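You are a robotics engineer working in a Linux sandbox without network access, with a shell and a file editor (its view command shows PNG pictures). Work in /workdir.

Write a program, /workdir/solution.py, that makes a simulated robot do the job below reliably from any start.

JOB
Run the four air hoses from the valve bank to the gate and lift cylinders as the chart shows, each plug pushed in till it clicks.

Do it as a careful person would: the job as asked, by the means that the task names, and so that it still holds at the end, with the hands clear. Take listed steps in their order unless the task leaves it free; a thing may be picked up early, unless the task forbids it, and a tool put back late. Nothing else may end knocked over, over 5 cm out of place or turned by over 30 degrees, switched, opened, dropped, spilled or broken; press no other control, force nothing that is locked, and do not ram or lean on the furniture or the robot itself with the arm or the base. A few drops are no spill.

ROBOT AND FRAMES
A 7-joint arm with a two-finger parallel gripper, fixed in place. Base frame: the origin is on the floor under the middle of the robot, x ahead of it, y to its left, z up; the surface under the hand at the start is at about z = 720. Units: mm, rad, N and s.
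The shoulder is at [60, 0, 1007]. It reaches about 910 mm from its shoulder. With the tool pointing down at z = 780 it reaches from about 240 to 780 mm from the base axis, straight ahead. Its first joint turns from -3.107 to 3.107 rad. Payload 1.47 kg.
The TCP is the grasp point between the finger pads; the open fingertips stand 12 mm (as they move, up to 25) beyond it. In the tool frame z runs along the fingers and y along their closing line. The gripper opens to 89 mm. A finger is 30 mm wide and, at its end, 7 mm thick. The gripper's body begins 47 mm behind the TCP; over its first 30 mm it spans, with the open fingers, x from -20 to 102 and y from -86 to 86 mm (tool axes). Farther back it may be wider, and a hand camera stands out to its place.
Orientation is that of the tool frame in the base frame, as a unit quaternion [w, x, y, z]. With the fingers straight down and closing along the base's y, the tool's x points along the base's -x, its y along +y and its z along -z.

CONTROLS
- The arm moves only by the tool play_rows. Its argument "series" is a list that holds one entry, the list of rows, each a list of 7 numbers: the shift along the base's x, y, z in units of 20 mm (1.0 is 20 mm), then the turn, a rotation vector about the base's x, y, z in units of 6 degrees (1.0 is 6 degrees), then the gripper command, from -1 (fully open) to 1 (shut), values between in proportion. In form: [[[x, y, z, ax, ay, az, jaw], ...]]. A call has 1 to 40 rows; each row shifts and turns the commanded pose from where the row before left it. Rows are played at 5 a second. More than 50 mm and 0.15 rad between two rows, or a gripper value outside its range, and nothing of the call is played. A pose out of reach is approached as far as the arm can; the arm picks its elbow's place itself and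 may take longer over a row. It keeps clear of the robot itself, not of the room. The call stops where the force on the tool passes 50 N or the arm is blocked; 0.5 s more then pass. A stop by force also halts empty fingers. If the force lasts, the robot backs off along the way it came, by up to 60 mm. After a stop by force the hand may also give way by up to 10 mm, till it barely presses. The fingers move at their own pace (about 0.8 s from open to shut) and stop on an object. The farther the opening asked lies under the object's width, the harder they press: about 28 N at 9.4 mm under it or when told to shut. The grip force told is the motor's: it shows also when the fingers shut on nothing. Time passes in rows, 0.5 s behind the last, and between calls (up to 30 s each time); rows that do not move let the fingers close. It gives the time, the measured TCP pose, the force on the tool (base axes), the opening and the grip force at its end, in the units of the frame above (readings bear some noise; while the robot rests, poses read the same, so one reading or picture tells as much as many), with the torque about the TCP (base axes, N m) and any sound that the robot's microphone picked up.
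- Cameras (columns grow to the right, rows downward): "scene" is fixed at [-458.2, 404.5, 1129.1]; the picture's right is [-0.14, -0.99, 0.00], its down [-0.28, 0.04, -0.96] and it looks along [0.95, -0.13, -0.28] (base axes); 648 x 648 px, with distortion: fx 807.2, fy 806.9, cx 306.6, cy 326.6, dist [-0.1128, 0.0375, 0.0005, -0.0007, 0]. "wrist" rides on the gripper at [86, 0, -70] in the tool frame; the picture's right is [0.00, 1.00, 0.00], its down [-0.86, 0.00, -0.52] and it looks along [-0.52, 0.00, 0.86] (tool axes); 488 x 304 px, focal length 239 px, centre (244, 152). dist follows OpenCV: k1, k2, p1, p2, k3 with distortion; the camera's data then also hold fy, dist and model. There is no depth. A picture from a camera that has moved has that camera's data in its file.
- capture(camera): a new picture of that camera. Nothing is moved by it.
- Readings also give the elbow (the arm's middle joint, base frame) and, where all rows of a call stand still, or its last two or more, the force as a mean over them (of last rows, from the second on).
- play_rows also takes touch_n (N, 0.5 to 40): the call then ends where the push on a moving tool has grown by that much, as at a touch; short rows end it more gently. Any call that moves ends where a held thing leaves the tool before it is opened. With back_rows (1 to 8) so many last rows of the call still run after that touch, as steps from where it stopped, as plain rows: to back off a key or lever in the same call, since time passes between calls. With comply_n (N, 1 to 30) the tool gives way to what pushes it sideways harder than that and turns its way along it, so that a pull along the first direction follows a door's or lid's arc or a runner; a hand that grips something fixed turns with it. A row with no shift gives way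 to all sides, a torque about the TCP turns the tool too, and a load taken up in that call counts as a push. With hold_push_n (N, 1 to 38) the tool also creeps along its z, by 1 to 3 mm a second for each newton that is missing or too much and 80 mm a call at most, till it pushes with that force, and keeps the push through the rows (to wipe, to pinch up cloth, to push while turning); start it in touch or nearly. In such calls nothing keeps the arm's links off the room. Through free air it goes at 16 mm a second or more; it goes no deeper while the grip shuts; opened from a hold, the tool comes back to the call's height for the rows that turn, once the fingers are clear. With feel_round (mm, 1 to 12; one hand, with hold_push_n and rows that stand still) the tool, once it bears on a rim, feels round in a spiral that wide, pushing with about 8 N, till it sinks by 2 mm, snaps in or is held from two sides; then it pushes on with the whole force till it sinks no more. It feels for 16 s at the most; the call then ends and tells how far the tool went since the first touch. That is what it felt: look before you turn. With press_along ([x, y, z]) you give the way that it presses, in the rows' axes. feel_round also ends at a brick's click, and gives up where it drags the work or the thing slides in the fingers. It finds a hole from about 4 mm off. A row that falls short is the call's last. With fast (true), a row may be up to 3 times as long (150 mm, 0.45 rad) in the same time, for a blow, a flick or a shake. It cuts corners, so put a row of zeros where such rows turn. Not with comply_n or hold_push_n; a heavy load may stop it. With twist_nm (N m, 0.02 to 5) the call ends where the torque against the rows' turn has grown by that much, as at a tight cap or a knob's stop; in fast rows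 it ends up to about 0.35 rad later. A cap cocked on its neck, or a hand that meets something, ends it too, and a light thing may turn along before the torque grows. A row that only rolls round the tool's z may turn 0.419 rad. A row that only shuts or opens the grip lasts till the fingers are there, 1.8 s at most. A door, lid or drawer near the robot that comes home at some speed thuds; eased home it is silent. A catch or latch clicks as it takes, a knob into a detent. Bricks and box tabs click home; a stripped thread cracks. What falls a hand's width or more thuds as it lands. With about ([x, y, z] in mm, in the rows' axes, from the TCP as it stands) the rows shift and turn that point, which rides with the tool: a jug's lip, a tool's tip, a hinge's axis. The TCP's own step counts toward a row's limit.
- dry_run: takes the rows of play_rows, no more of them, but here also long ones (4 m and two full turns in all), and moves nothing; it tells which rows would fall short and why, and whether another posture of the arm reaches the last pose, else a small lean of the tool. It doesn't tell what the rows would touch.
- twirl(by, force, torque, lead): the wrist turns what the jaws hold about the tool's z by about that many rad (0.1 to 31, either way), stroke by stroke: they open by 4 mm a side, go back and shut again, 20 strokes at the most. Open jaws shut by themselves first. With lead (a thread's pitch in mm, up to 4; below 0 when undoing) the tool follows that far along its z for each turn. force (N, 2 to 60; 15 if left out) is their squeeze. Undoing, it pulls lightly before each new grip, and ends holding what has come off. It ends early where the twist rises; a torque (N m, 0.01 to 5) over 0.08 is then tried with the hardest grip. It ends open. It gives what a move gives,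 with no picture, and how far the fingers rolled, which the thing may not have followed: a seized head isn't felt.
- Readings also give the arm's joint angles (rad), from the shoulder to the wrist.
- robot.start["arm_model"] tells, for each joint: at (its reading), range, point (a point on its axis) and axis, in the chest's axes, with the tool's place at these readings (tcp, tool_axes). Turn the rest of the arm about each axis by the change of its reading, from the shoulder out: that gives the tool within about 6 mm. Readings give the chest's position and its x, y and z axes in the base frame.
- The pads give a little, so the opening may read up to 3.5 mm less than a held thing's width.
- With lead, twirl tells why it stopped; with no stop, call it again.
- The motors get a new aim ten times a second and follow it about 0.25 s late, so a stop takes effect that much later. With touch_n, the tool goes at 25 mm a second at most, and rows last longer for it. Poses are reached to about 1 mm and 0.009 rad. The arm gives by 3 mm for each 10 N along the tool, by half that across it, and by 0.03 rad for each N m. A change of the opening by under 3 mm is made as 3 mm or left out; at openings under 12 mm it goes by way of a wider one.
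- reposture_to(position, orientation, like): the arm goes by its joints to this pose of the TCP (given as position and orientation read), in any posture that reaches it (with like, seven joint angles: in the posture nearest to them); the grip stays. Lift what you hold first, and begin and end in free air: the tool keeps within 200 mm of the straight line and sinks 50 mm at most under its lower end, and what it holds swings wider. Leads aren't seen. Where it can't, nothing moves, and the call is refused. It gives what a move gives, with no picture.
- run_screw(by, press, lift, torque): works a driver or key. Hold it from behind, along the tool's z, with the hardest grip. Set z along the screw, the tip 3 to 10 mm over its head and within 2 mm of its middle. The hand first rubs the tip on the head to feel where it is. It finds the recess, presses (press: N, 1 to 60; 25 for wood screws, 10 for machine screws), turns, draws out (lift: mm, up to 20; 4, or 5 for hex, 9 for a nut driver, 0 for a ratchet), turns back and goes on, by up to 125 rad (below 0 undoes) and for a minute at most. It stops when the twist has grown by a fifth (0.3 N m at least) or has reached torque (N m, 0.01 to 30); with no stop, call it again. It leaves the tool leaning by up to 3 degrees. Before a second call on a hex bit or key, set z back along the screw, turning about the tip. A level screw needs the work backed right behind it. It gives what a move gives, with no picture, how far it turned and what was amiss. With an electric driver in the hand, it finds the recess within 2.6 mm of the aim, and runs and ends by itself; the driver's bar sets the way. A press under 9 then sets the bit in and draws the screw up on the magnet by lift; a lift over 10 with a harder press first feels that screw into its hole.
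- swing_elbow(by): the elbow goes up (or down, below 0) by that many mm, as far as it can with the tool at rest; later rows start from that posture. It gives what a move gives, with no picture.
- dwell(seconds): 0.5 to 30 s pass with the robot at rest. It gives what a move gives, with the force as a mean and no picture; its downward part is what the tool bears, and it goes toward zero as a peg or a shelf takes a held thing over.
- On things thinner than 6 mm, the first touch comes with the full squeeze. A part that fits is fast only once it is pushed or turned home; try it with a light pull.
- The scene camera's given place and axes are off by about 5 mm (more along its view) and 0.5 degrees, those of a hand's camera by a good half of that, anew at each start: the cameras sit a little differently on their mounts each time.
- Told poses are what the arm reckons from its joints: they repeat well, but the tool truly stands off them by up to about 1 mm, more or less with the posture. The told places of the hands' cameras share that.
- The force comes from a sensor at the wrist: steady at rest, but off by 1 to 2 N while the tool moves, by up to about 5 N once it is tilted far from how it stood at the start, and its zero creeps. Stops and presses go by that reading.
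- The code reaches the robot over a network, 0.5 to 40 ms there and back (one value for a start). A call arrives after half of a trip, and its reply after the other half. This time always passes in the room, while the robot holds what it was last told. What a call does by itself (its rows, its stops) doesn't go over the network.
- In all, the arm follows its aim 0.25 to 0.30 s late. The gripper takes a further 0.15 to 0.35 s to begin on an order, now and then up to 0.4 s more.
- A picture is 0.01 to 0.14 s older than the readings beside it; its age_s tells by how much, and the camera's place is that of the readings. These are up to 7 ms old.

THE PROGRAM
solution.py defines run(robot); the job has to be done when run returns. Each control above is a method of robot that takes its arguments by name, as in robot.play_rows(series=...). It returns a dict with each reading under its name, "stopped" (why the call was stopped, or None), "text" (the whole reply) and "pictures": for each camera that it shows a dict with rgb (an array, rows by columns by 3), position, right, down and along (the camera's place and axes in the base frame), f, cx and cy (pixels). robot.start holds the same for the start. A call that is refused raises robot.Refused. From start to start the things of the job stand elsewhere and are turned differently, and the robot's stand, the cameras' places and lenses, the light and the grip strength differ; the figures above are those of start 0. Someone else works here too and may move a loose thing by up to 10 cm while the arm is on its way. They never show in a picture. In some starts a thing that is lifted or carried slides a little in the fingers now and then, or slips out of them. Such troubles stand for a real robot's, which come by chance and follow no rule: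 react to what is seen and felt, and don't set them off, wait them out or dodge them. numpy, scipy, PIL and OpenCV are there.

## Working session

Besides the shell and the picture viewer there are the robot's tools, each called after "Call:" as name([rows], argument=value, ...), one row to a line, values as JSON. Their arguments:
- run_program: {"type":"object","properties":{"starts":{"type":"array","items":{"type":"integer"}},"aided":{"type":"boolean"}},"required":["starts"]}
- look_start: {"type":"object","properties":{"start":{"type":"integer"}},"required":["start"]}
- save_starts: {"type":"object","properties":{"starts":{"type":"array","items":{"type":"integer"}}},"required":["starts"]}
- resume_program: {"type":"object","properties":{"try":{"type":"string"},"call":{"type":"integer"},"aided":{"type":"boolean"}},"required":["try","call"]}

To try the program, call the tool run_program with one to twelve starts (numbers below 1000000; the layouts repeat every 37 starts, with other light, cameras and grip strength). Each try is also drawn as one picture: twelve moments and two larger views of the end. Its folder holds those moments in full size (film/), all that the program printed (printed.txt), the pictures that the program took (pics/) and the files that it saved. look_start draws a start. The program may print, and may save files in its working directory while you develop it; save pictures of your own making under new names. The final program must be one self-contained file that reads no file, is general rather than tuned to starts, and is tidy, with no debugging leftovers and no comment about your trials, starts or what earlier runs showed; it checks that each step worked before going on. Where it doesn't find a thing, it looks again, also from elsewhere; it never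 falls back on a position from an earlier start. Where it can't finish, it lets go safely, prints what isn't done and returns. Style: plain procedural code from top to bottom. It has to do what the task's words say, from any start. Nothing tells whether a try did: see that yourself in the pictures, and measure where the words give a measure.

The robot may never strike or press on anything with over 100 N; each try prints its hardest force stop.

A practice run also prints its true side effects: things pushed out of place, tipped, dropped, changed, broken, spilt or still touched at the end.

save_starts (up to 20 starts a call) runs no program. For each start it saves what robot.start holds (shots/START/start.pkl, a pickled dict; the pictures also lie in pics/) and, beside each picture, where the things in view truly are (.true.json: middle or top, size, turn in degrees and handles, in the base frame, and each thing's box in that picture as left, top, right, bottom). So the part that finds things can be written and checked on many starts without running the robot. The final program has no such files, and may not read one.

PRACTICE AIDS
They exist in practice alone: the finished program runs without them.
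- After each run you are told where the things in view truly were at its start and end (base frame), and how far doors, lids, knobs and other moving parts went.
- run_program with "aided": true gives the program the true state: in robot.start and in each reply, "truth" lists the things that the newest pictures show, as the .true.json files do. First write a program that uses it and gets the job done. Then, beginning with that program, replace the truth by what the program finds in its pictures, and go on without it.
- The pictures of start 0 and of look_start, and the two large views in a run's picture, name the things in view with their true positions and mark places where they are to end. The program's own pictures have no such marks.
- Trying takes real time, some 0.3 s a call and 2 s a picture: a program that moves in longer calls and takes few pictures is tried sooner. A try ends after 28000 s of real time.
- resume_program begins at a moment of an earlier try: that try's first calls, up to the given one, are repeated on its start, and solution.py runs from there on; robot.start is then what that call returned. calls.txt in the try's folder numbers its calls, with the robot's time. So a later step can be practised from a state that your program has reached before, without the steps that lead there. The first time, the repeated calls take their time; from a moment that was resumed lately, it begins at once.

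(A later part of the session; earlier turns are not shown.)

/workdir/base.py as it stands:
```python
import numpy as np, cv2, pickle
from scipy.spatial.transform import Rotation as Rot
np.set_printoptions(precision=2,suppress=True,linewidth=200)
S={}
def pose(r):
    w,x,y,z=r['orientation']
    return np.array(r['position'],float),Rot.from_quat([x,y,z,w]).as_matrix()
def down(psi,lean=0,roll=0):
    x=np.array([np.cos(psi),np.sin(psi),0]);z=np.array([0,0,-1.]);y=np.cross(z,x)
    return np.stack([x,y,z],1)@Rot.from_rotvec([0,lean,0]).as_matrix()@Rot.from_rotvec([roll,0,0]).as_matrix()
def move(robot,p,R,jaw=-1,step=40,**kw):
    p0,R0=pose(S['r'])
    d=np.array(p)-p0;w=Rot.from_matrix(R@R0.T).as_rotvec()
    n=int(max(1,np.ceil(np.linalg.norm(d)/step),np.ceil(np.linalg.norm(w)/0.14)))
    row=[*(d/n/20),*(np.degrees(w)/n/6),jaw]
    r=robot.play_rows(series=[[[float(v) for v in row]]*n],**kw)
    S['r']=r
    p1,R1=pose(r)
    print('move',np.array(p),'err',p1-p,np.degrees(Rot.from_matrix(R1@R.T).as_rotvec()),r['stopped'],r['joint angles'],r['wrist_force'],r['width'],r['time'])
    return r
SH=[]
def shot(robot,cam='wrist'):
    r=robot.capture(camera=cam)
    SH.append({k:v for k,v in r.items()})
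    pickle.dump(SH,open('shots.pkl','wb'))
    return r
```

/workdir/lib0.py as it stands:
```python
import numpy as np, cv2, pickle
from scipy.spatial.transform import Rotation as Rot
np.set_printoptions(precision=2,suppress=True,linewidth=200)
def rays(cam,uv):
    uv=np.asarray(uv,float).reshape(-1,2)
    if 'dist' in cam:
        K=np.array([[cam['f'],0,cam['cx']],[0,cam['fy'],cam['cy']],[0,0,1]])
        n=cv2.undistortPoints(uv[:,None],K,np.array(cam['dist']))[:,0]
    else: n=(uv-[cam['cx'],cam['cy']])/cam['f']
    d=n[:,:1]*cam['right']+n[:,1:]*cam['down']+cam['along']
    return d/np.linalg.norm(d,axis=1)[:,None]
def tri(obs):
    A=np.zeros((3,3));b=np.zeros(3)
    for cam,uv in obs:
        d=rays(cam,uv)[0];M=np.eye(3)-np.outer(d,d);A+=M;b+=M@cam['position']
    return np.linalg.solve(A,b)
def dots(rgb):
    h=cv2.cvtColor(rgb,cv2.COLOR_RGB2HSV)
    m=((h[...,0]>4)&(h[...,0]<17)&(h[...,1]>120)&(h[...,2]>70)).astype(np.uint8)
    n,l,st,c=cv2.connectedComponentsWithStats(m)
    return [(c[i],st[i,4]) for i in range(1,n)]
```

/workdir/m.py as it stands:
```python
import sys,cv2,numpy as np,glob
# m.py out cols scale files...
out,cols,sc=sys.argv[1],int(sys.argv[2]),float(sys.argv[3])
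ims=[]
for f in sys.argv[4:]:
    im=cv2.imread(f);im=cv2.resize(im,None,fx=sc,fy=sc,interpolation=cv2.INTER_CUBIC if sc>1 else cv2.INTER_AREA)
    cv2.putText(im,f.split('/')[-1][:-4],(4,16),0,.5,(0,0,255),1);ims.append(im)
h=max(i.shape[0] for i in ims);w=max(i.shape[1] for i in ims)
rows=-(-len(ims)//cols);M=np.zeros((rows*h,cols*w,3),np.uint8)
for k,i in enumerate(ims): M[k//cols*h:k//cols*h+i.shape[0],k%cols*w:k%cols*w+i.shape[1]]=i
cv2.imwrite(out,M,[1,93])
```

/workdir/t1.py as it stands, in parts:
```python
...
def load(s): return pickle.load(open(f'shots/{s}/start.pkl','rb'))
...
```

View /workdir/v/a.jpg

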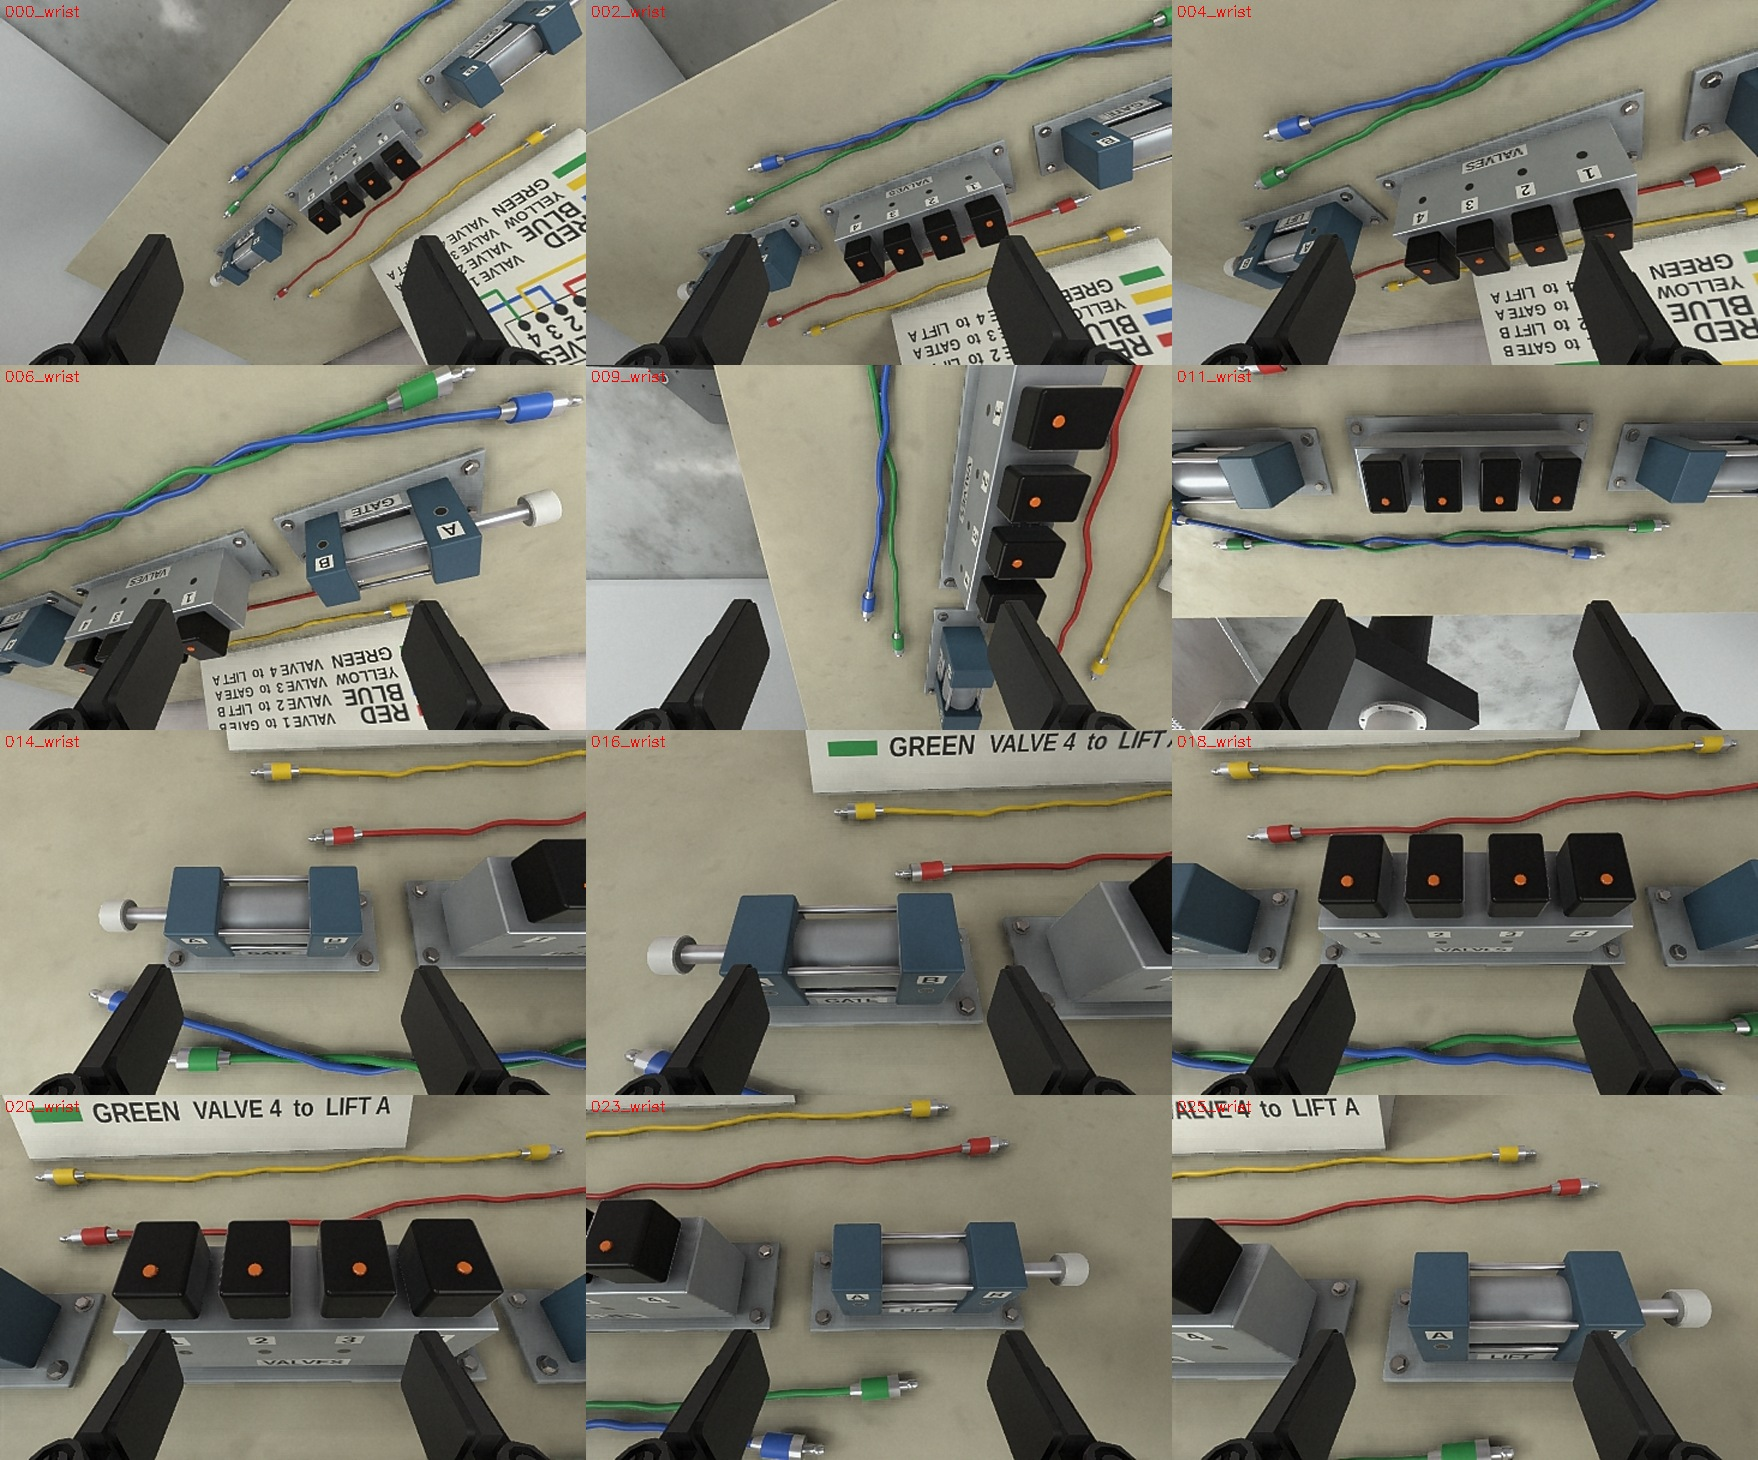

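```bash
cd /workdir; cat > z.py <<'E'
import sys,cv2,numpy as np
# z.py out scale cols (file x0 y0 x1 y1)...
out,sc,cols=sys.argv[1],int(sys.argv[2]),int(sys.argv[3]);a=sys.argv[4:];ims=[]
for k in range(0,len(a),5):
    x0,y0,x1,y1=map(int,a[k+1:k+5])
    im=cv2.resize(cv2.imread(a[k])[y0:y1,x0:x1],None,fx=sc,fy=sc,interpolation=cv2.INTER_CUBIC)
    for x in range(-(-x0//20)*20,x1,20): cv2.putText(im,str(x),(int((x-x0+.5)*sc),12),0,.4,(0,0,255),1);cv2.line(im,(int((x-x0+.5)*sc),0),(int((x-x0+.5)*sc),18),(0,0,255))
    for y in range(-(-y0//20)*20,y1,20): cv2.putText(im,str(y),(0,int((y-y0+.5)*sc)-2),0,.4,(0,0,255),1);cv2.line(im,(0,int((y-y0+.5)*sc)),(18,int((y-y0+.5)*sc)),(0,0,255))
    ims.append(im)
h=max(i.shape[0] for i in ims);w=max(i.shape[1] for i in ims)
rows=-(-len(ims)//cols);M=np.zeros((rows*h,cols*w,3),np.uint8)
for k,i in enumerate(ims): M[k//cols*h:k//cols*h+i.shape[0],k%cols*w:k%cols*w+i.shape[1]]=i
cv2.imwrite(out,M,[1,93])
E
P=runs/004_start0/pics; python3 z.py v/a.jpg 4 1 $P/006_wrist.png 210 0 488 200  $P/004_wrist.png 160 70 420 240
```

```text
(no output)
```

View /workdir/v/a.jpg

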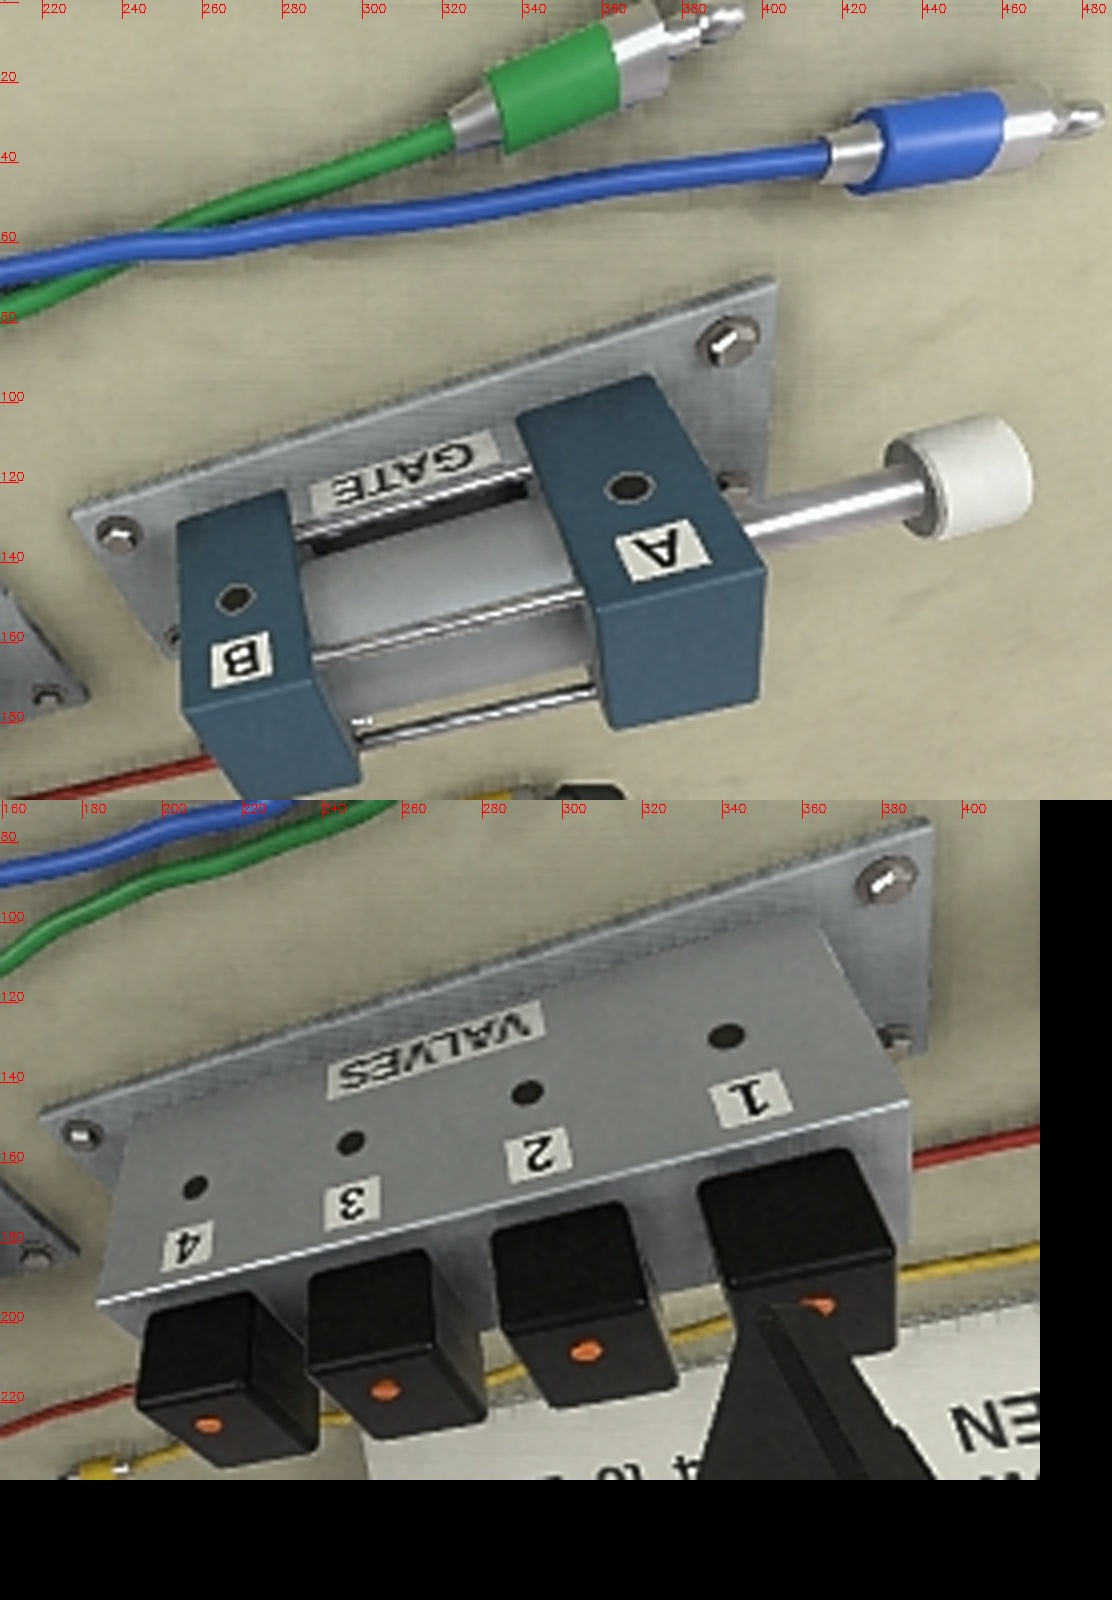

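```bash
cd /workdir; cat >> lib0.py <<'E'
import json
def loadpic(f):
    c=json.load(open(f[:-4]+'.json'));c={k:(np.array(v) if isinstance(v,list) else v) for k,v in c.items()}
    c['rgb']=cv2.imread(f)[:,:,::-1].copy();return c
def proj(cam,P):
    d=np.asarray(P,float)-cam['position']
    x=d@cam['right'];y=d@cam['down'];z=d@cam['along'];x=x/z;y=y/z
    if 'dist' in cam:
        k1,k2,p1,p2,k3=cam['dist'];r=x*x+y*y;g=1+k1*r+k2*r*r+k3*r**3
        x,y=x*g+2*p1*x*y+p2*(r+2*x*x),y*g+p1*(r+2*y*y)+2*p2*x*y
    return np.stack([x*cam['f']+cam['cx'],y*cam.get('fy',cam['f'])+cam['cy']],-1)
def rect(cam,O,a,b,ra,rb,res):
    A,B=np.meshgrid(np.arange(ra[0],ra[1]+1e-6,res),np.arange(rb[0],rb[1]+1e-6,res))
    uv=proj(cam,O+A[...,None]*a+B[...,None]*b).astype(np.float32)
    return cv2.remap(cam['rgb'],uv[...,0],uv[...,1],cv2.INTER_CUBIC)
E
cat > t3.py <<'E'
from lib0 import *
P={k:loadpic(f'runs/004_start0/pics/{k:03d}_wrist.png') for k in(0,2,4,6,9,11,14,16,18,20,23,25)}
C=np.array([498,238,720.]);n=np.array([.718,.696,0]);u=np.array([.696,-.718,0]);Z=np.array([0,0,1.])
M=np.stack([u,n,Z])
def m(k,x,y):
    i=list(P).index(k);return (P[k],((x-586*(i%3))/1.2,(y-365*(i//3))/1.2))
def z(k,x,y): return (P[k],(x,y))
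def T(name,*o):
    X=tri(o);print(name,M@(X-C),[np.round(proj(c,X)-uv,1).tolist() for c,uv in o])
T('p1',z(4,341,128.5),m(2,973,178),m(9,988,410),m(20,185,1352))
T('p2',z(4,291,142.7),m(2,929,191),m(9,976,474),m(20,265,1352))
T('p3',z(4,247,155),m(2,892,204),m(9,968,525),m(20,346,1351))
T('p4',z(4,208,166),m(2,858,215),m(23,672,1306))
T('gA',z(6,366.5,121.5),m(16,768,993))
T('gB',z(6,268,149),m(16,927,991),m(2,1095,126))
T('lA',m(25,1441,1346),m(23,858,1307),m(4,1305,237))
T('d1',m(2,989,224),m(9,1059,421),m(11,1556,499),m(18,1347,881),m(20,150,1270))
T('d2',m(2,944,238),m(9,1035,502),m(11,1499,500),m(18,1433,880),m(20,254,1269))
T('d4',m(2,860,264),m(11,1386,501),m(18,1606,879),m(20,464,1267))
T('bank top front left corner',z(4,386.5,145.5),m(20,113,1330),m(18,1319,927))
T('bank top front right corner',z(4,183.5,195.5),m(20,498,1327),m(18,1634,926))
T('plate front left',z(4,392,76),m(18,1320,967))
T('gate A top front outer',z(6,401,142),m(14,165,936),m(16,720,975))
T('gate A top back outer',z(6,399,174),m(14,174,867),m(16,740,896))
T('gate A top back inner',z(6,362.5,182),m(14,224,867),m(16,799,895))
T('gate B top front outer',z(6,255,176),m(14,362,935),m(16,965,973))
T('gate plate FL',z(6,403,71),m(14,156,974))
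T('gate plate FR',z(6,227,127.5),m(14,378,971),m(16,981,1022))
T('knob',z(6,452,119),m(14,115,915),m(16,665,955))
T('sol1 back left',m(18,1332,835),m(20,135,1222),m(9,1121,388))
E
python3 t3.py
```

```text
p1 [-66.19 -19.85  39.76] [[1.9, 0.1], [-3.0, 0.4], [-0.2, -1.7], [-1.4, -0.9]]
p2 [-17.72 -20.17  39.07] [[0.3, -0.5], [-0.6, 0.7], [-0.6, -0.3], [-0.7, -0.3]]
p3 [ 29.85 -18.86  37.76] [[0.2, -0.5], [-1.1, 0.9], [-0.8, 0.2], [-2.6, -0.7]]
p4 [ 73.15 -19.98  40.65] [[2.3, 0.1], [-0.4, 1.6], [1.3, 3.7]]
gA [-285.98  -24.77   40.33] [[0.1, 0.0], [0.1, 0.0]]
gB [-195.46  -29.48   44.85] [[-0.1, -0.0], [-2.4, 6.2], [-0.7, 3.7]]
lA [206.51 -22.16  51.5 ] [[0.9, 2.2], [0.6, 1.3], [2.0, 1.3]]
d1 [-32.18 -15.47 139.54] [[-21.2, 24.7], [-7.2, 69.6], [-113.8, 33.7], [31.4, -11.3], [33.7, -26.5]]
d2 [ -8.64  -1.13 102.37] [[-7.6, 4.3], [-3.1, 12.1], [-38.2, 1.1], [13.2, -1.0], [17.0, -2.1]]
d4 [ 19.67 -25.58 159.14] [[37.4, 13.8], [88.9, 54.4], [-66.9, -11.8], [-71.7, -41.1]]
bank top front left corner [-92.29 -18.02  69.14] [[-0.1, 0.1], [1.5, -0.0], [-1.2, 0.2]]
bank top front right corner [106.35 -16.13  67.85] [[-1.0, 0.4], [-0.6, -0.1], [-1.3, -0.2]]
plate front left [-120.21  -31.03    2.64] [[-0.7, -0.0], [-0.5, -0.1]]
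gate A top front outer [-300.67  -23.9    70.16] [[-1.3, -0.1], [-0.9, 0.1], [-0.5, -0.4]]
gate A top back outer [-303.03   25.32   68.46] [[-0.1, -0.0], [-0.5, 0.3], [0.5, -0.4]]
gate A top back inner [-269.69   26.64   67.39] [[-2.2, -0.2], [-1.2, -0.3], [-1.3, -0.4]]
gate B top front outer [-177.63  -22.05   67.3 ] [[-0.9, 0.2], [-0.2, 0.6], [-1.2, -1.0]]
gate plate FL [-329.66  -38.03    6.13] [[2.8, -0.1], [2.3, 0.3]]
gate plate FR [-150.03  -33.28   -1.32] [[-0.4, 0.1], [-0.6, 0.2], [0.1, -0.5]]
knob [-353.47   -0.73   42.11] [[0.3, 0.1], [-1.0, 0.7], [1.6, -0.6]]
sol1 back left [-80.59  29.57  97.69] [[-2.5, 0.8], [2.6, 0.5], [1.4, 0.6]]
```

```bash
cd /workdir; cat >> base.py <<'E'
def jaw(w): return float(np.clip(1-2*w/89,-1,1))
def rows(robot,rs,**kw):
    r=robot.play_rows(series=[[[float(v) for v in q] for q in rs]],**kw);S['r']=r
    print('   ',{k:v for k,v in r.items() if k not in('text','pictures','elbow','chest position','chest axes','joint angles',"joints allow a turn about the tool's z of")})
    return r
Z=np.array([0,0,1.])
E
cat base.py > solution.py; cat >> solution.py <<'E'
def run(robot):
    S['r']=robot.start
    C=np.array([498,238,720.]);n=np.array([.718,.696,0]);u=np.array([.696,-.718,0])
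    a=np.arctan2(n[1],n[0])
    # port views, camera on the side, leaning
    for du in(-240,0,240):
        for psi,roll,off in((a+np.pi/2,0.7,-60),(a+np.pi/2,0.7,20),(a+np.pi/2,0.9,60)):
            R=down(psi,0,-roll)
            if R[:,2]@n<0: R=down(psi,0,roll)
            move(robot,C-n*110+Z*130+u*(du+off),R);shot(robot)
    P=C-n*170+u*130
    R=down(-0.87)
    move(robot,P+Z*100,R)
    for w in(89,60,40,30,16,0):
        move(robot,P+Z*35,R,jaw(w))
        rows(robot,[[0,0,0,0,0,0,jaw(w)]]*4)
        rows(robot,[[0,0,-.05,0,0,0,jaw(w)]]*30,touch_n=3)
        move(robot,P+Z*35,R,jaw(w))
    move(robot,P+Z*100,R,jaw(36))
    G=np.array([527,48,728.])-np.array([.64,-.77,0])*8
    move(robot,G+Z*80,R,jaw(36));shot(robot)
    move(robot,G+Z*30,R,jaw(36));shot(robot)
E
```

```text
(no output)
```

Call:
run_program(starts=[0])

```text
start 0: the program ran to its end; ended at 73 s after 48 calls; force stops 0; side effects: none; picture: runs/005_start0/film.png
truly, at the start (base frame, mm): red air hose middle [640.0, 273.0, 724.0]; red hose plug middle [438.0, 433.0, 728.0], turned -165.0 degrees; red hose plug middle [843.0, 113.0, 728.0], turned -154.0 degrees; blue air hose middle [360.0, 244.0, 727.0]; blue hose plug middle [209.0, 450.0, 728.0], turned 11.0 degrees; blue hose plug middle [527.0, 48.0, 728.0], turned -141.0 degrees; yellow air hose middle [647.0, 361.0, 724.0]; yellow hose plug middle [453.0, 531.0, 728.0], turned -148.0 degrees; yellow hose plug middle [841.0, 191.0, 728.0], turned 156.0 degrees; green air hose middle [409.0, 198.0, 725.0]; green hose plug middle [225.0, 377.0, 728.0], turned 47.0 degrees; green hose plug middle [602.0, 27.0, 728.0], turned -131.0 degrees
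truly, at the end (base frame, mm): red air hose middle [640.0, 273.0, 724.0]; red hose plug middle [438.0, 433.0, 728.0], turned -165.0 degrees; blue air hose middle [360.0, 244.0, 727.0]; blue hose plug middle [209.0, 450.0, 728.0], turned 11.0 degrees; blue hose plug middle [527.0, 48.0, 728.0], turned -141.0 degrees; yellow air hose middle [647.0, 361.0, 724.0]; yellow hose plug middle [453.0, 531.0, 728.0], turned -148.0 degrees; green air hose middle [409.0, 198.0, 725.0]; green hose plug middle [225.0, 377.0, 728.0], turned 47.0 degrees; green hose plug middle [602.0, 27.0, 728.0], turned -131.0 degrees; hose chart middle [660.0, 518.0, 853.0], turned -43.0 degrees
ne, 'time': 49.5, 'position': [253.3, 332.6, 850.3], 'orientation': [0.136, 0.365, 0.864, 0.317], 'wrist_force': [-0.5, 0.5, -0.4], 'moment': [0.0, -0.03, -0.13], 'width': 30.0, 'grip_force': 0.1}
move [466.42  26.34 755.  ] err [-213.12  306.26   95.2 ] [  45.32   40.6  -165.36] None [-0.253, -0.614, 1.204, 2.946, -0.878, -0.469, -0.29] [-0.5, 0.6, -0.3] 30.0 50.2
move [466.42  26.34 755.  ] err [-213.12  306.26   95.3 ] [  45.32   40.6  -165.36] None [-0.253, -0.614, 1.204, 2.946, -0.878, -0.469, -0.29] [-0.5, 0.5, -0.3] 15.9 51.6
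    {'stopped': None, 'time': 52.9, 'position': [253.3, 332.6, 850.2], 'orientation': [0.136, 0.365, 0.864, 0.317], 'wrist_force': [-0.5, 0.5, -0.4], 'mean force': [-0.5, 0.57, -0.35], 'moment': [0.0, -0.03, -0.13], 'width': 15.9, 'grip_force': 0.0}
    {'stopped': None, 'time': 59.5, 'position': [253.3, 332.6, 850.3], 'orientation': [0.136, 0.365, 0.864, 0.317], 'wrist_force': [-0.6, 0.6, -0.4], 'moment': [-0.01, -0.03, -0.13], 'width': 15.9, 'grip_force': 0.0}
move [466.42  26.34 755.  ] err [-213.12  306.26   95.2 ] [  45.32   40.6  -165.36] None [-0.253, -0.614, 1.204, 2.946, -0.878, -0.469, -0.29] [-0.6, 0.5, -0.3] 15.9 60.3
move [466.42  26.34 755.  ] err [-213.12  306.26   95.3 ] [  45.32   40.6  -165.36] None [-0.253, -0.614, 1.204, 2.946, -0.878, -0.469, -0.29] [-0.6, 0.5, -0.2] 0.0 61.6
    {'stopped': None, 'time': 63.0, 'position': [253.3, 332.6, 850.3], 'orientation': [0.136, 0.365, 0.864, 0.317], 'wrist_force': [-0.5, 0.5, -0.2], 'mean force': [-0.52, 0.59, -0.29], 'moment': [-0.01, -0.02, -0.13], 'width': 0.0, 'grip_force': 22.7}
    {'stopped': None, 'time': 69.5, 'position': [253.3, 332.6, 850.3], 'orientation': [0.136, 0.365, 0.864, 0.317], 'wrist_force': [-0.6, 0.6, -0.4], 'moment': [-0.01, -0.04, -0.13], 'width': 0.0, 'grip_force': 22.7}
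move [466.42  26.34 755.  ] err [-213.12  306.26   95.3 ] [  45.32   40.6  -165.36] None [-0.253, -0.614, 1.204, 2.946, -0.878, -0.469, -0.29] [-0.5, 0.4, -0.3] 0.0 70.3
move [466.42  26.34 820.  ] err [-213.12  306.26   30.3 ] [  45.32   40.6  -165.36] None [-0.253, -0.614, 1.204, 2.946, -0.878, -0.469, -0.29] [-0.6, 0.6, -0.2] 36.0 71.6
move [521.88  54.16 808.  ] err [-268.58  278.44   42.2 ] [  45.32   40.6  -165.36] None [-0.253, -0.614, 1.204, 2.946, -0.878, -0.469, -0.29] [-0.5, 0.6, -0.4] 36.0 72.4
move [521.88  54.16 758.  ] err [-268.58  278.44   92.3 ] [  45.32   40.6  -165.36] None [-0.253, -0.614, 1.204, 2.946, -0.878, -0.469, -0.29] [-0.6, 0.6, -0.3] 36.0 73.2
```

```bash
cd /workdir; head -12 runs/005_start0/printed.txt | cut -c1-220; python3 -c "
import pickle
for s in range(0,37,3):
    d=pickle.load(open(f'shots/{s}/start.pkl','rb'));print(s,d['pictures']['scene']['position'],d['pictures']['scene']['f'],d['arm_model']['range'][1:6:2])
"; python3 m.py v/a.jpg 3 0.7 runs/005_start0/film/0[1246]*.png
```

```text
move [210.22 376.84 850.  ] err [ 0.58 -0.44  0.5 ] [ 0.01  0.23 -0.03] None [0.007, -0.492, 1.297, 2.915, -0.323, -0.243, -0.583] [0.0, 0.6, -0.1] 88.8 2.7
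move [265.9 319.4 850. ] err [-12.3  12.7   0.3] [ 0.04 -0.34  0.01] None [-0.257, -0.614, 1.203, 2.946, -0.88, -0.473, -0.291] [-0.4, 0.7, -0.6] 88.8 4.3
move [293.74 290.68 850.  ] err [-40.44  41.92   0.3 ] [-7.93  7.89 -0.01] None [-0.253, -0.614, 1.204, 2.946, -0.878, -0.469, -0.29] [-0.5, 0.7, -0.3] 88.8 5.1
move [377.26 204.52 850.  ] err [-123.96  128.08    0.2 ] [ 0.04 -0.34  0.01] None [-0.253, -0.614, 1.204, 2.946, -0.878, -0.469, -0.29] [-0.5, 0.6, -0.4] 88.8 5.9
move [432.94 147.08 850.  ] err [-179.64  185.52    0.3 ] [ 0.04 -0.34  0.01] None [-0.253, -0.614, 1.204, 2.946, -0.878, -0.469, -0.29] [-0.5, 0.6, -0.4] 88.8 6.7
move [460.78 118.36 850.  ] err [-207.48  214.24    0.2 ] [-7.93  7.89 -0.01] None [-0.253, -0.614, 1.204, 2.946, -0.878, -0.469, -0.29] [-0.5, 0.6, -0.4] 88.8 7.5
move [544.3  32.2 850. ] err [-291.   300.4    0.3] [ 0.04 -0.34  0.01] None [-0.253, -0.614, 1.204, 2.946, -0.878, -0.469, -0.29] [-0.5, 0.6, -0.5] 88.8 8.3
move [599.98 -25.24 850.  ] err [-346.68  357.84    0.3 ] [ 0.04 -0.34  0.01] None [-0.253, -0.614, 1.204, 2.946, -0.878, -0.469, -0.29] [-0.5, 0.6, -0.3] 88.8 9.1
move [627.82 -53.96 850.  ] err [-374.52  386.56    0.2 ] [-7.93  7.89 -0.01] None [-0.253, -0.614, 1.204, 2.946, -0.878, -0.469, -0.29] [-0.5, 0.6, -0.4] 88.8 9.9
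move [466.42  26.34 820.  ] err [-213.12  306.26   30.3 ] [  45.32   40.6  -165.36] None [-0.253, -0.614, 1.204, 2.946, -0.878, -0.469, -0.29] [-0.4, 0.7, -0.3] 88.8 10.7
move [466.42  26.34 755.  ] err [-213.12  306.26   95.2 ] [  45.32   40.6  -165.36] None [-0.253, -0.614, 1.204, 2.946, -0.878, -0.469, -0.29] [-0.4, 0.5, -0.4] 88.8 11.5
    {'stopped': None, 'time': 12.8, 'position': [253.3, 332.6, 850.3], 'orientation': [0.136, 0.365, 0.864, 0.317], 'wrist_force': [-0.5, 0.6, -0.5], 'mean force': [-0.45, 0.59, -0.42], 'moment': [-0.01, -0.05, -0.14], '
0 [-458.2  404.5 1129.1] 807.2 [[-2.02458, 2.05949], [-0.05236, 3.15905], [-1.65806, 3.10669]]
3 [ 445.5  -19.7 1822.7] 625.7 [[-2.02458, 2.05949], [-0.05236, 3.15905], [-1.65806, 3.10669]]
6 [-147.5  337.5 1484.2] 779.6 [[-2.02458, 2.05949], [-0.05236, 3.15905], [-1.65806, 3.10669]]
9 [ 264.4  203.7 1792.9] 642.7 [[-2.02458, 2.05949], [-0.05236, 3.15905], [-1.65806, 3.10669]]
12 [ 109.8   87.9 2179.9] 807.2 [[-2.02458, 2.05949], [-0.05236, 3.15905], [-1.65806, 3.10669]]
15 [-201.2  572.2 1377.9] 725.7 [[-2.02458, 2.05949], [-0.05236, 3.15905], [-1.65806, 3.10669]]
18 [  14.5  631.8 1385.5] 769.1 [[-2.02458, 2.05949], [-0.05236, 3.15905], [-1.65806, 3.10669]]
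21 [ 228.7   71.2 1799.4] 654.0 [[-2.02458, 2.05949], [-0.05236, 3.15905], [-1.65806, 3.10669]]
24 [ 495.4  -23.2 1798.3] 699.5 [[-2.02458, 2.05949], [-0.05236, 3.15905], [-1.65806, 3.10669]]
27 [ 416.8  -61.4 1854.4] 732.0 [[-2.02458, 2.05949], [-0.05236, 3.15905], [-1.65806, 3.10669]]
30 [-430.6  422.3 1093.1] 785.8 [[-2.02458, 2.05949], [-0.05236, 3.15905], [-1.65806, 3.10669]]
33 [ 446.7   15.4 1809.6] 637.8 [[-2.02458, 2.05949], [-0.05236, 3.15905], [-1.65806, 3.10669]]
36 [ 161.5 -406.5 1808.5] 699.3 [[-2.02458, 2.05949], [-0.05236, 3.15905], [-1.65806, 3.10669]]
```

View /workdir/v/a.jpg

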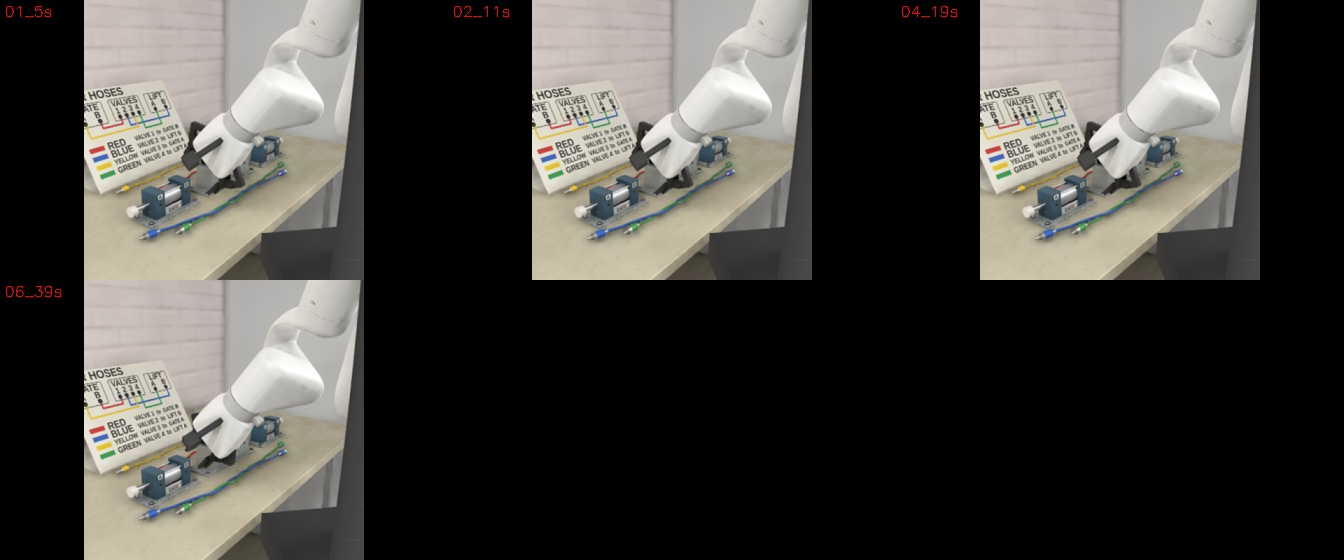

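```bash
cd /workdir; cat >> base.py <<'E'
def wrap(a): return (a+np.pi)%(2*np.pi)-np.pi
def az(p): return np.arctan2(p[1],p[0]-60)
def split(p,R,j7):
    y=R[:,1];psi=np.arctan2(y[0],-y[1]); phi=j7+wrap(az(p)-psi-j7)
    return phi,down(psi).T@R
def go(robot,p,R,jw=-1,step=40,quiet=False,**kw):
    r=S['r'];p0,R0=pose(r);p=np.array(p,float)
    f0,T0=split(p0,R0,r['joint angles'][6]);f1,T1=split(p,R,0)
    s0=az(p0)-f0;s1=az(p)-f1
    w=Rot.from_matrix(T1@T0.T).as_rotvec()
    n=int(max(1,np.ceil(np.linalg.norm(p-p0)/step),np.ceil((np.linalg.norm(w)+abs(s1-s0))/0.14)))
    rs=[];Rp=R0
    for k in range(1,n+1):
        Rk=down(s0+(s1-s0)*k/n)@Rot.from_rotvec(w*k/n).as_matrix()@T0
        rs.append([*((p-p0)/n/20),*(np.degrees(Rot.from_matrix(Rk@Rp.T).as_rotvec())/6),jw]);Rp=Rk
    for k in range(0,n,40):
        r=robot.play_rows(series=[[[float(v) for v in q] for q in rs[k:k+40]]],**kw)
    S['r']=r;p1,R1=pose(r)
    if not quiet or np.linalg.norm(p1-p)>3: print('go',p.round(),'err',(p1-p).round(1),np.degrees(Rot.from_matrix(R1@R.T).as_rotvec()).round(1),r['stopped'],np.round(r['joint angles'],1),r['wrist_force'],r['width'],r['time'])
    return r
E
cat base.py > solution.py; cat >> solution.py <<'E'
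def run(robot):
    S['r']=robot.start
    C=np.array([498,238,720.]);n=np.array([.718,.696,0]);u=np.array([.696,-.718,0])
    a=np.arctan2(n[1],n[0])
    def view(X,psi,dist,lean=-0.25):
        R=down(psi,lean)
        go(robot,X-R@(np.array([86,0,-70])+dist*np.array([-.43,0,.9])),R,quiet=True);shot(robot)
    for du,ds in((-240,(-.3,-.8)),(0,(-.8,-1.2)),(240,(-1.2,)),(240,(.6,0)),(0,(0.1,.6)),(-240,(.7,))):
        for d in ds: view(C+u*du-n*22+Z*40,a+np.pi+d,200)
    P=C-n*170+u*130
    R=down(-0.87)
    go(robot,P+Z*150,R)
    go(robot,P+Z*35,R)
    for w in(89,60,40,30,16,0):
        go(robot,P+Z*35,R,jaw(w),quiet=True)
        r=robot.play_rows(series=[[[0,0,0,0,0,0,jaw(w)]]*4])
        r=S['r']=robot.play_rows(series=[[[0,0,-.05,0,0,0,jaw(w)]]*30],touch_n=3)
        print(w,r['width'],r['position'],r['wrist_force'],r['stopped'])
        go(robot,P+Z*35,R,jaw(w),quiet=True)
    go(robot,P+Z*100,R,jaw(36))
    G=np.array([527,48,728.])-np.array([.64,-.77,0])*8
    go(robot,G+Z*80,R,jaw(36));shot(robot)
    go(robot,G+Z*30,R,jaw(36));shot(robot)
E
```

```text
(no output)
```

Call:
run_program(starts=[0])

```text
start 0: the program ran to its end; ended at 72 s after 51 calls; force stops 0; side effects: none; picture: runs/006_start0/film.png
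truly, at the start (base frame, mm): red air hose middle [640.0, 273.0, 724.0]; red hose plug middle [438.0, 433.0, 728.0], turned -165.0 degrees; red hose plug middle [843.0, 113.0, 728.0], turned -154.0 degrees; blue air hose middle [360.0, 244.0, 727.0]; blue hose plug middle [209.0, 450.0, 728.0], turned 11.0 degrees; blue hose plug middle [527.0, 48.0, 728.0], turned -141.0 degrees; yellow air hose middle [647.0, 361.0, 724.0]; yellow hose plug middle [453.0, 531.0, 728.0], turned -148.0 degrees; yellow hose plug middle [841.0, 191.0, 728.0], turned 156.0 degrees; green air hose middle [409.0, 198.0, 725.0]; green hose plug middle [225.0, 377.0, 728.0], turned 47.0 degrees; green hose plug middle [602.0, 27.0, 728.0], turned -131.0 degrees
truly, at the end (base frame, mm): red air hose middle [640.0, 273.0, 724.0]; red hose plug middle [438.0, 433.0, 728.0], turned -165.0 degrees; blue air hose middle [360.0, 244.0, 727.0]; blue hose plug middle [209.0, 450.0, 728.0], turned 12.0 degrees; blue hose plug middle [527.0, 48.0, 728.0], turned -141.0 degrees; yellow air hose middle [647.0, 361.0, 724.0]; yellow hose plug middle [453.0, 531.0, 728.0], turned -148.0 degrees; yellow hose plug middle [841.0, 191.0, 728.0], turned 156.0 degrees; green air hose middle [409.0, 198.0, 725.0]; green hose plug middle [225.0, 377.0, 728.0], turned 47.0 degrees; green hose plug middle [602.0, 27.0, 728.0], turned -131.0 degrees
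go [466.  26. 870.] err [ 0.4 -0.   0. ] [0.1 0.5 0.2] None [ 1.3 -0.2 -1.2  2.4 -0.2  0.8  1.1] [-0.1, 0.1, 0.1] 88.8 26.9
go [466.  26. 755.] err [ 0.6 -0.1  0.4] [0.1 0.2 0.2] None [ 1.   0.4 -0.9  2.4  0.6  0.5  0.5] [0.0, 0.0, 0.3] 88.8 28.1
89 88.8 [466.1, 27.0, 736.0] [-0.2, 0.2, 0.2] stopped in row 21: the force on the tool changed by as much as was asked; the commanded pose now lies on the row's line, as far along as the tool got
60 60.0 [465.7, 27.0, 741.0] [-0.1, 0.0, 0.4] stopped in row 16: the force on the tool changed by as much as was asked; the commanded pose now lies on the row's line, as far along as the tool got
40 39.9 [466.9, 26.9, 744.1] [-0.3, 0.1, 0.2] stopped in row 12: the force on the tool changed by as much as was asked; the commanded pose now lies on the row's line, as far along as the tool got
30 30.0 [466.8, 26.8, 744.9] [-0.2, 0.2, 0.5] stopped in row 12: the force on the tool changed by as much as was asked; the commanded pose now lies on the row's line, as far along as the tool got
16 15.9 [466.7, 26.0, 745.4] [0.2, -0.2, 0.6] stopped in row 12: the force on the tool changed by as much as was asked; the commanded pose now lies on the row's line, as far along as the tool got
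0 0.0 [466.9, 26.7, 744.2] [-0.3, 0.3, 0.6] stopped in row 14: the force on the tool changed by as much as was asked; the commanded pose now lies on the row's line, as far along as the tool got
go [466.  26. 820.] err [ 1.  -1.2 -0.1] [-0.1 -0.2  0.2] None [ 1.2  0.1 -1.2  2.5  0.2  0.6  0.8] [0.5, -0.4, 0.2] 36.0 69.8
go [522.  54. 808.] err [0. 0. 0.] [-0.1  0.   0.2] None [ 1.   0.4 -0.9  2.2  0.5  0.7  0.6] [-0.1, 0.2, 0.2] 36.0 70.8
go [522.  54. 758.] err [-0.2  0.8  0.6] [ 0.   0.  -0.3] None [ 0.9  0.5 -0.8  2.2  0.6  0.6  0.5] [-0.1, -0.1, 0.1] 36.0 71.8
```

```bash
cd /workdir; python3 m.py v/a.jpg 4 0.9 $(ls runs/006_start0/pics/*wrist.png | tail -12)
```

```text
(no output)
```

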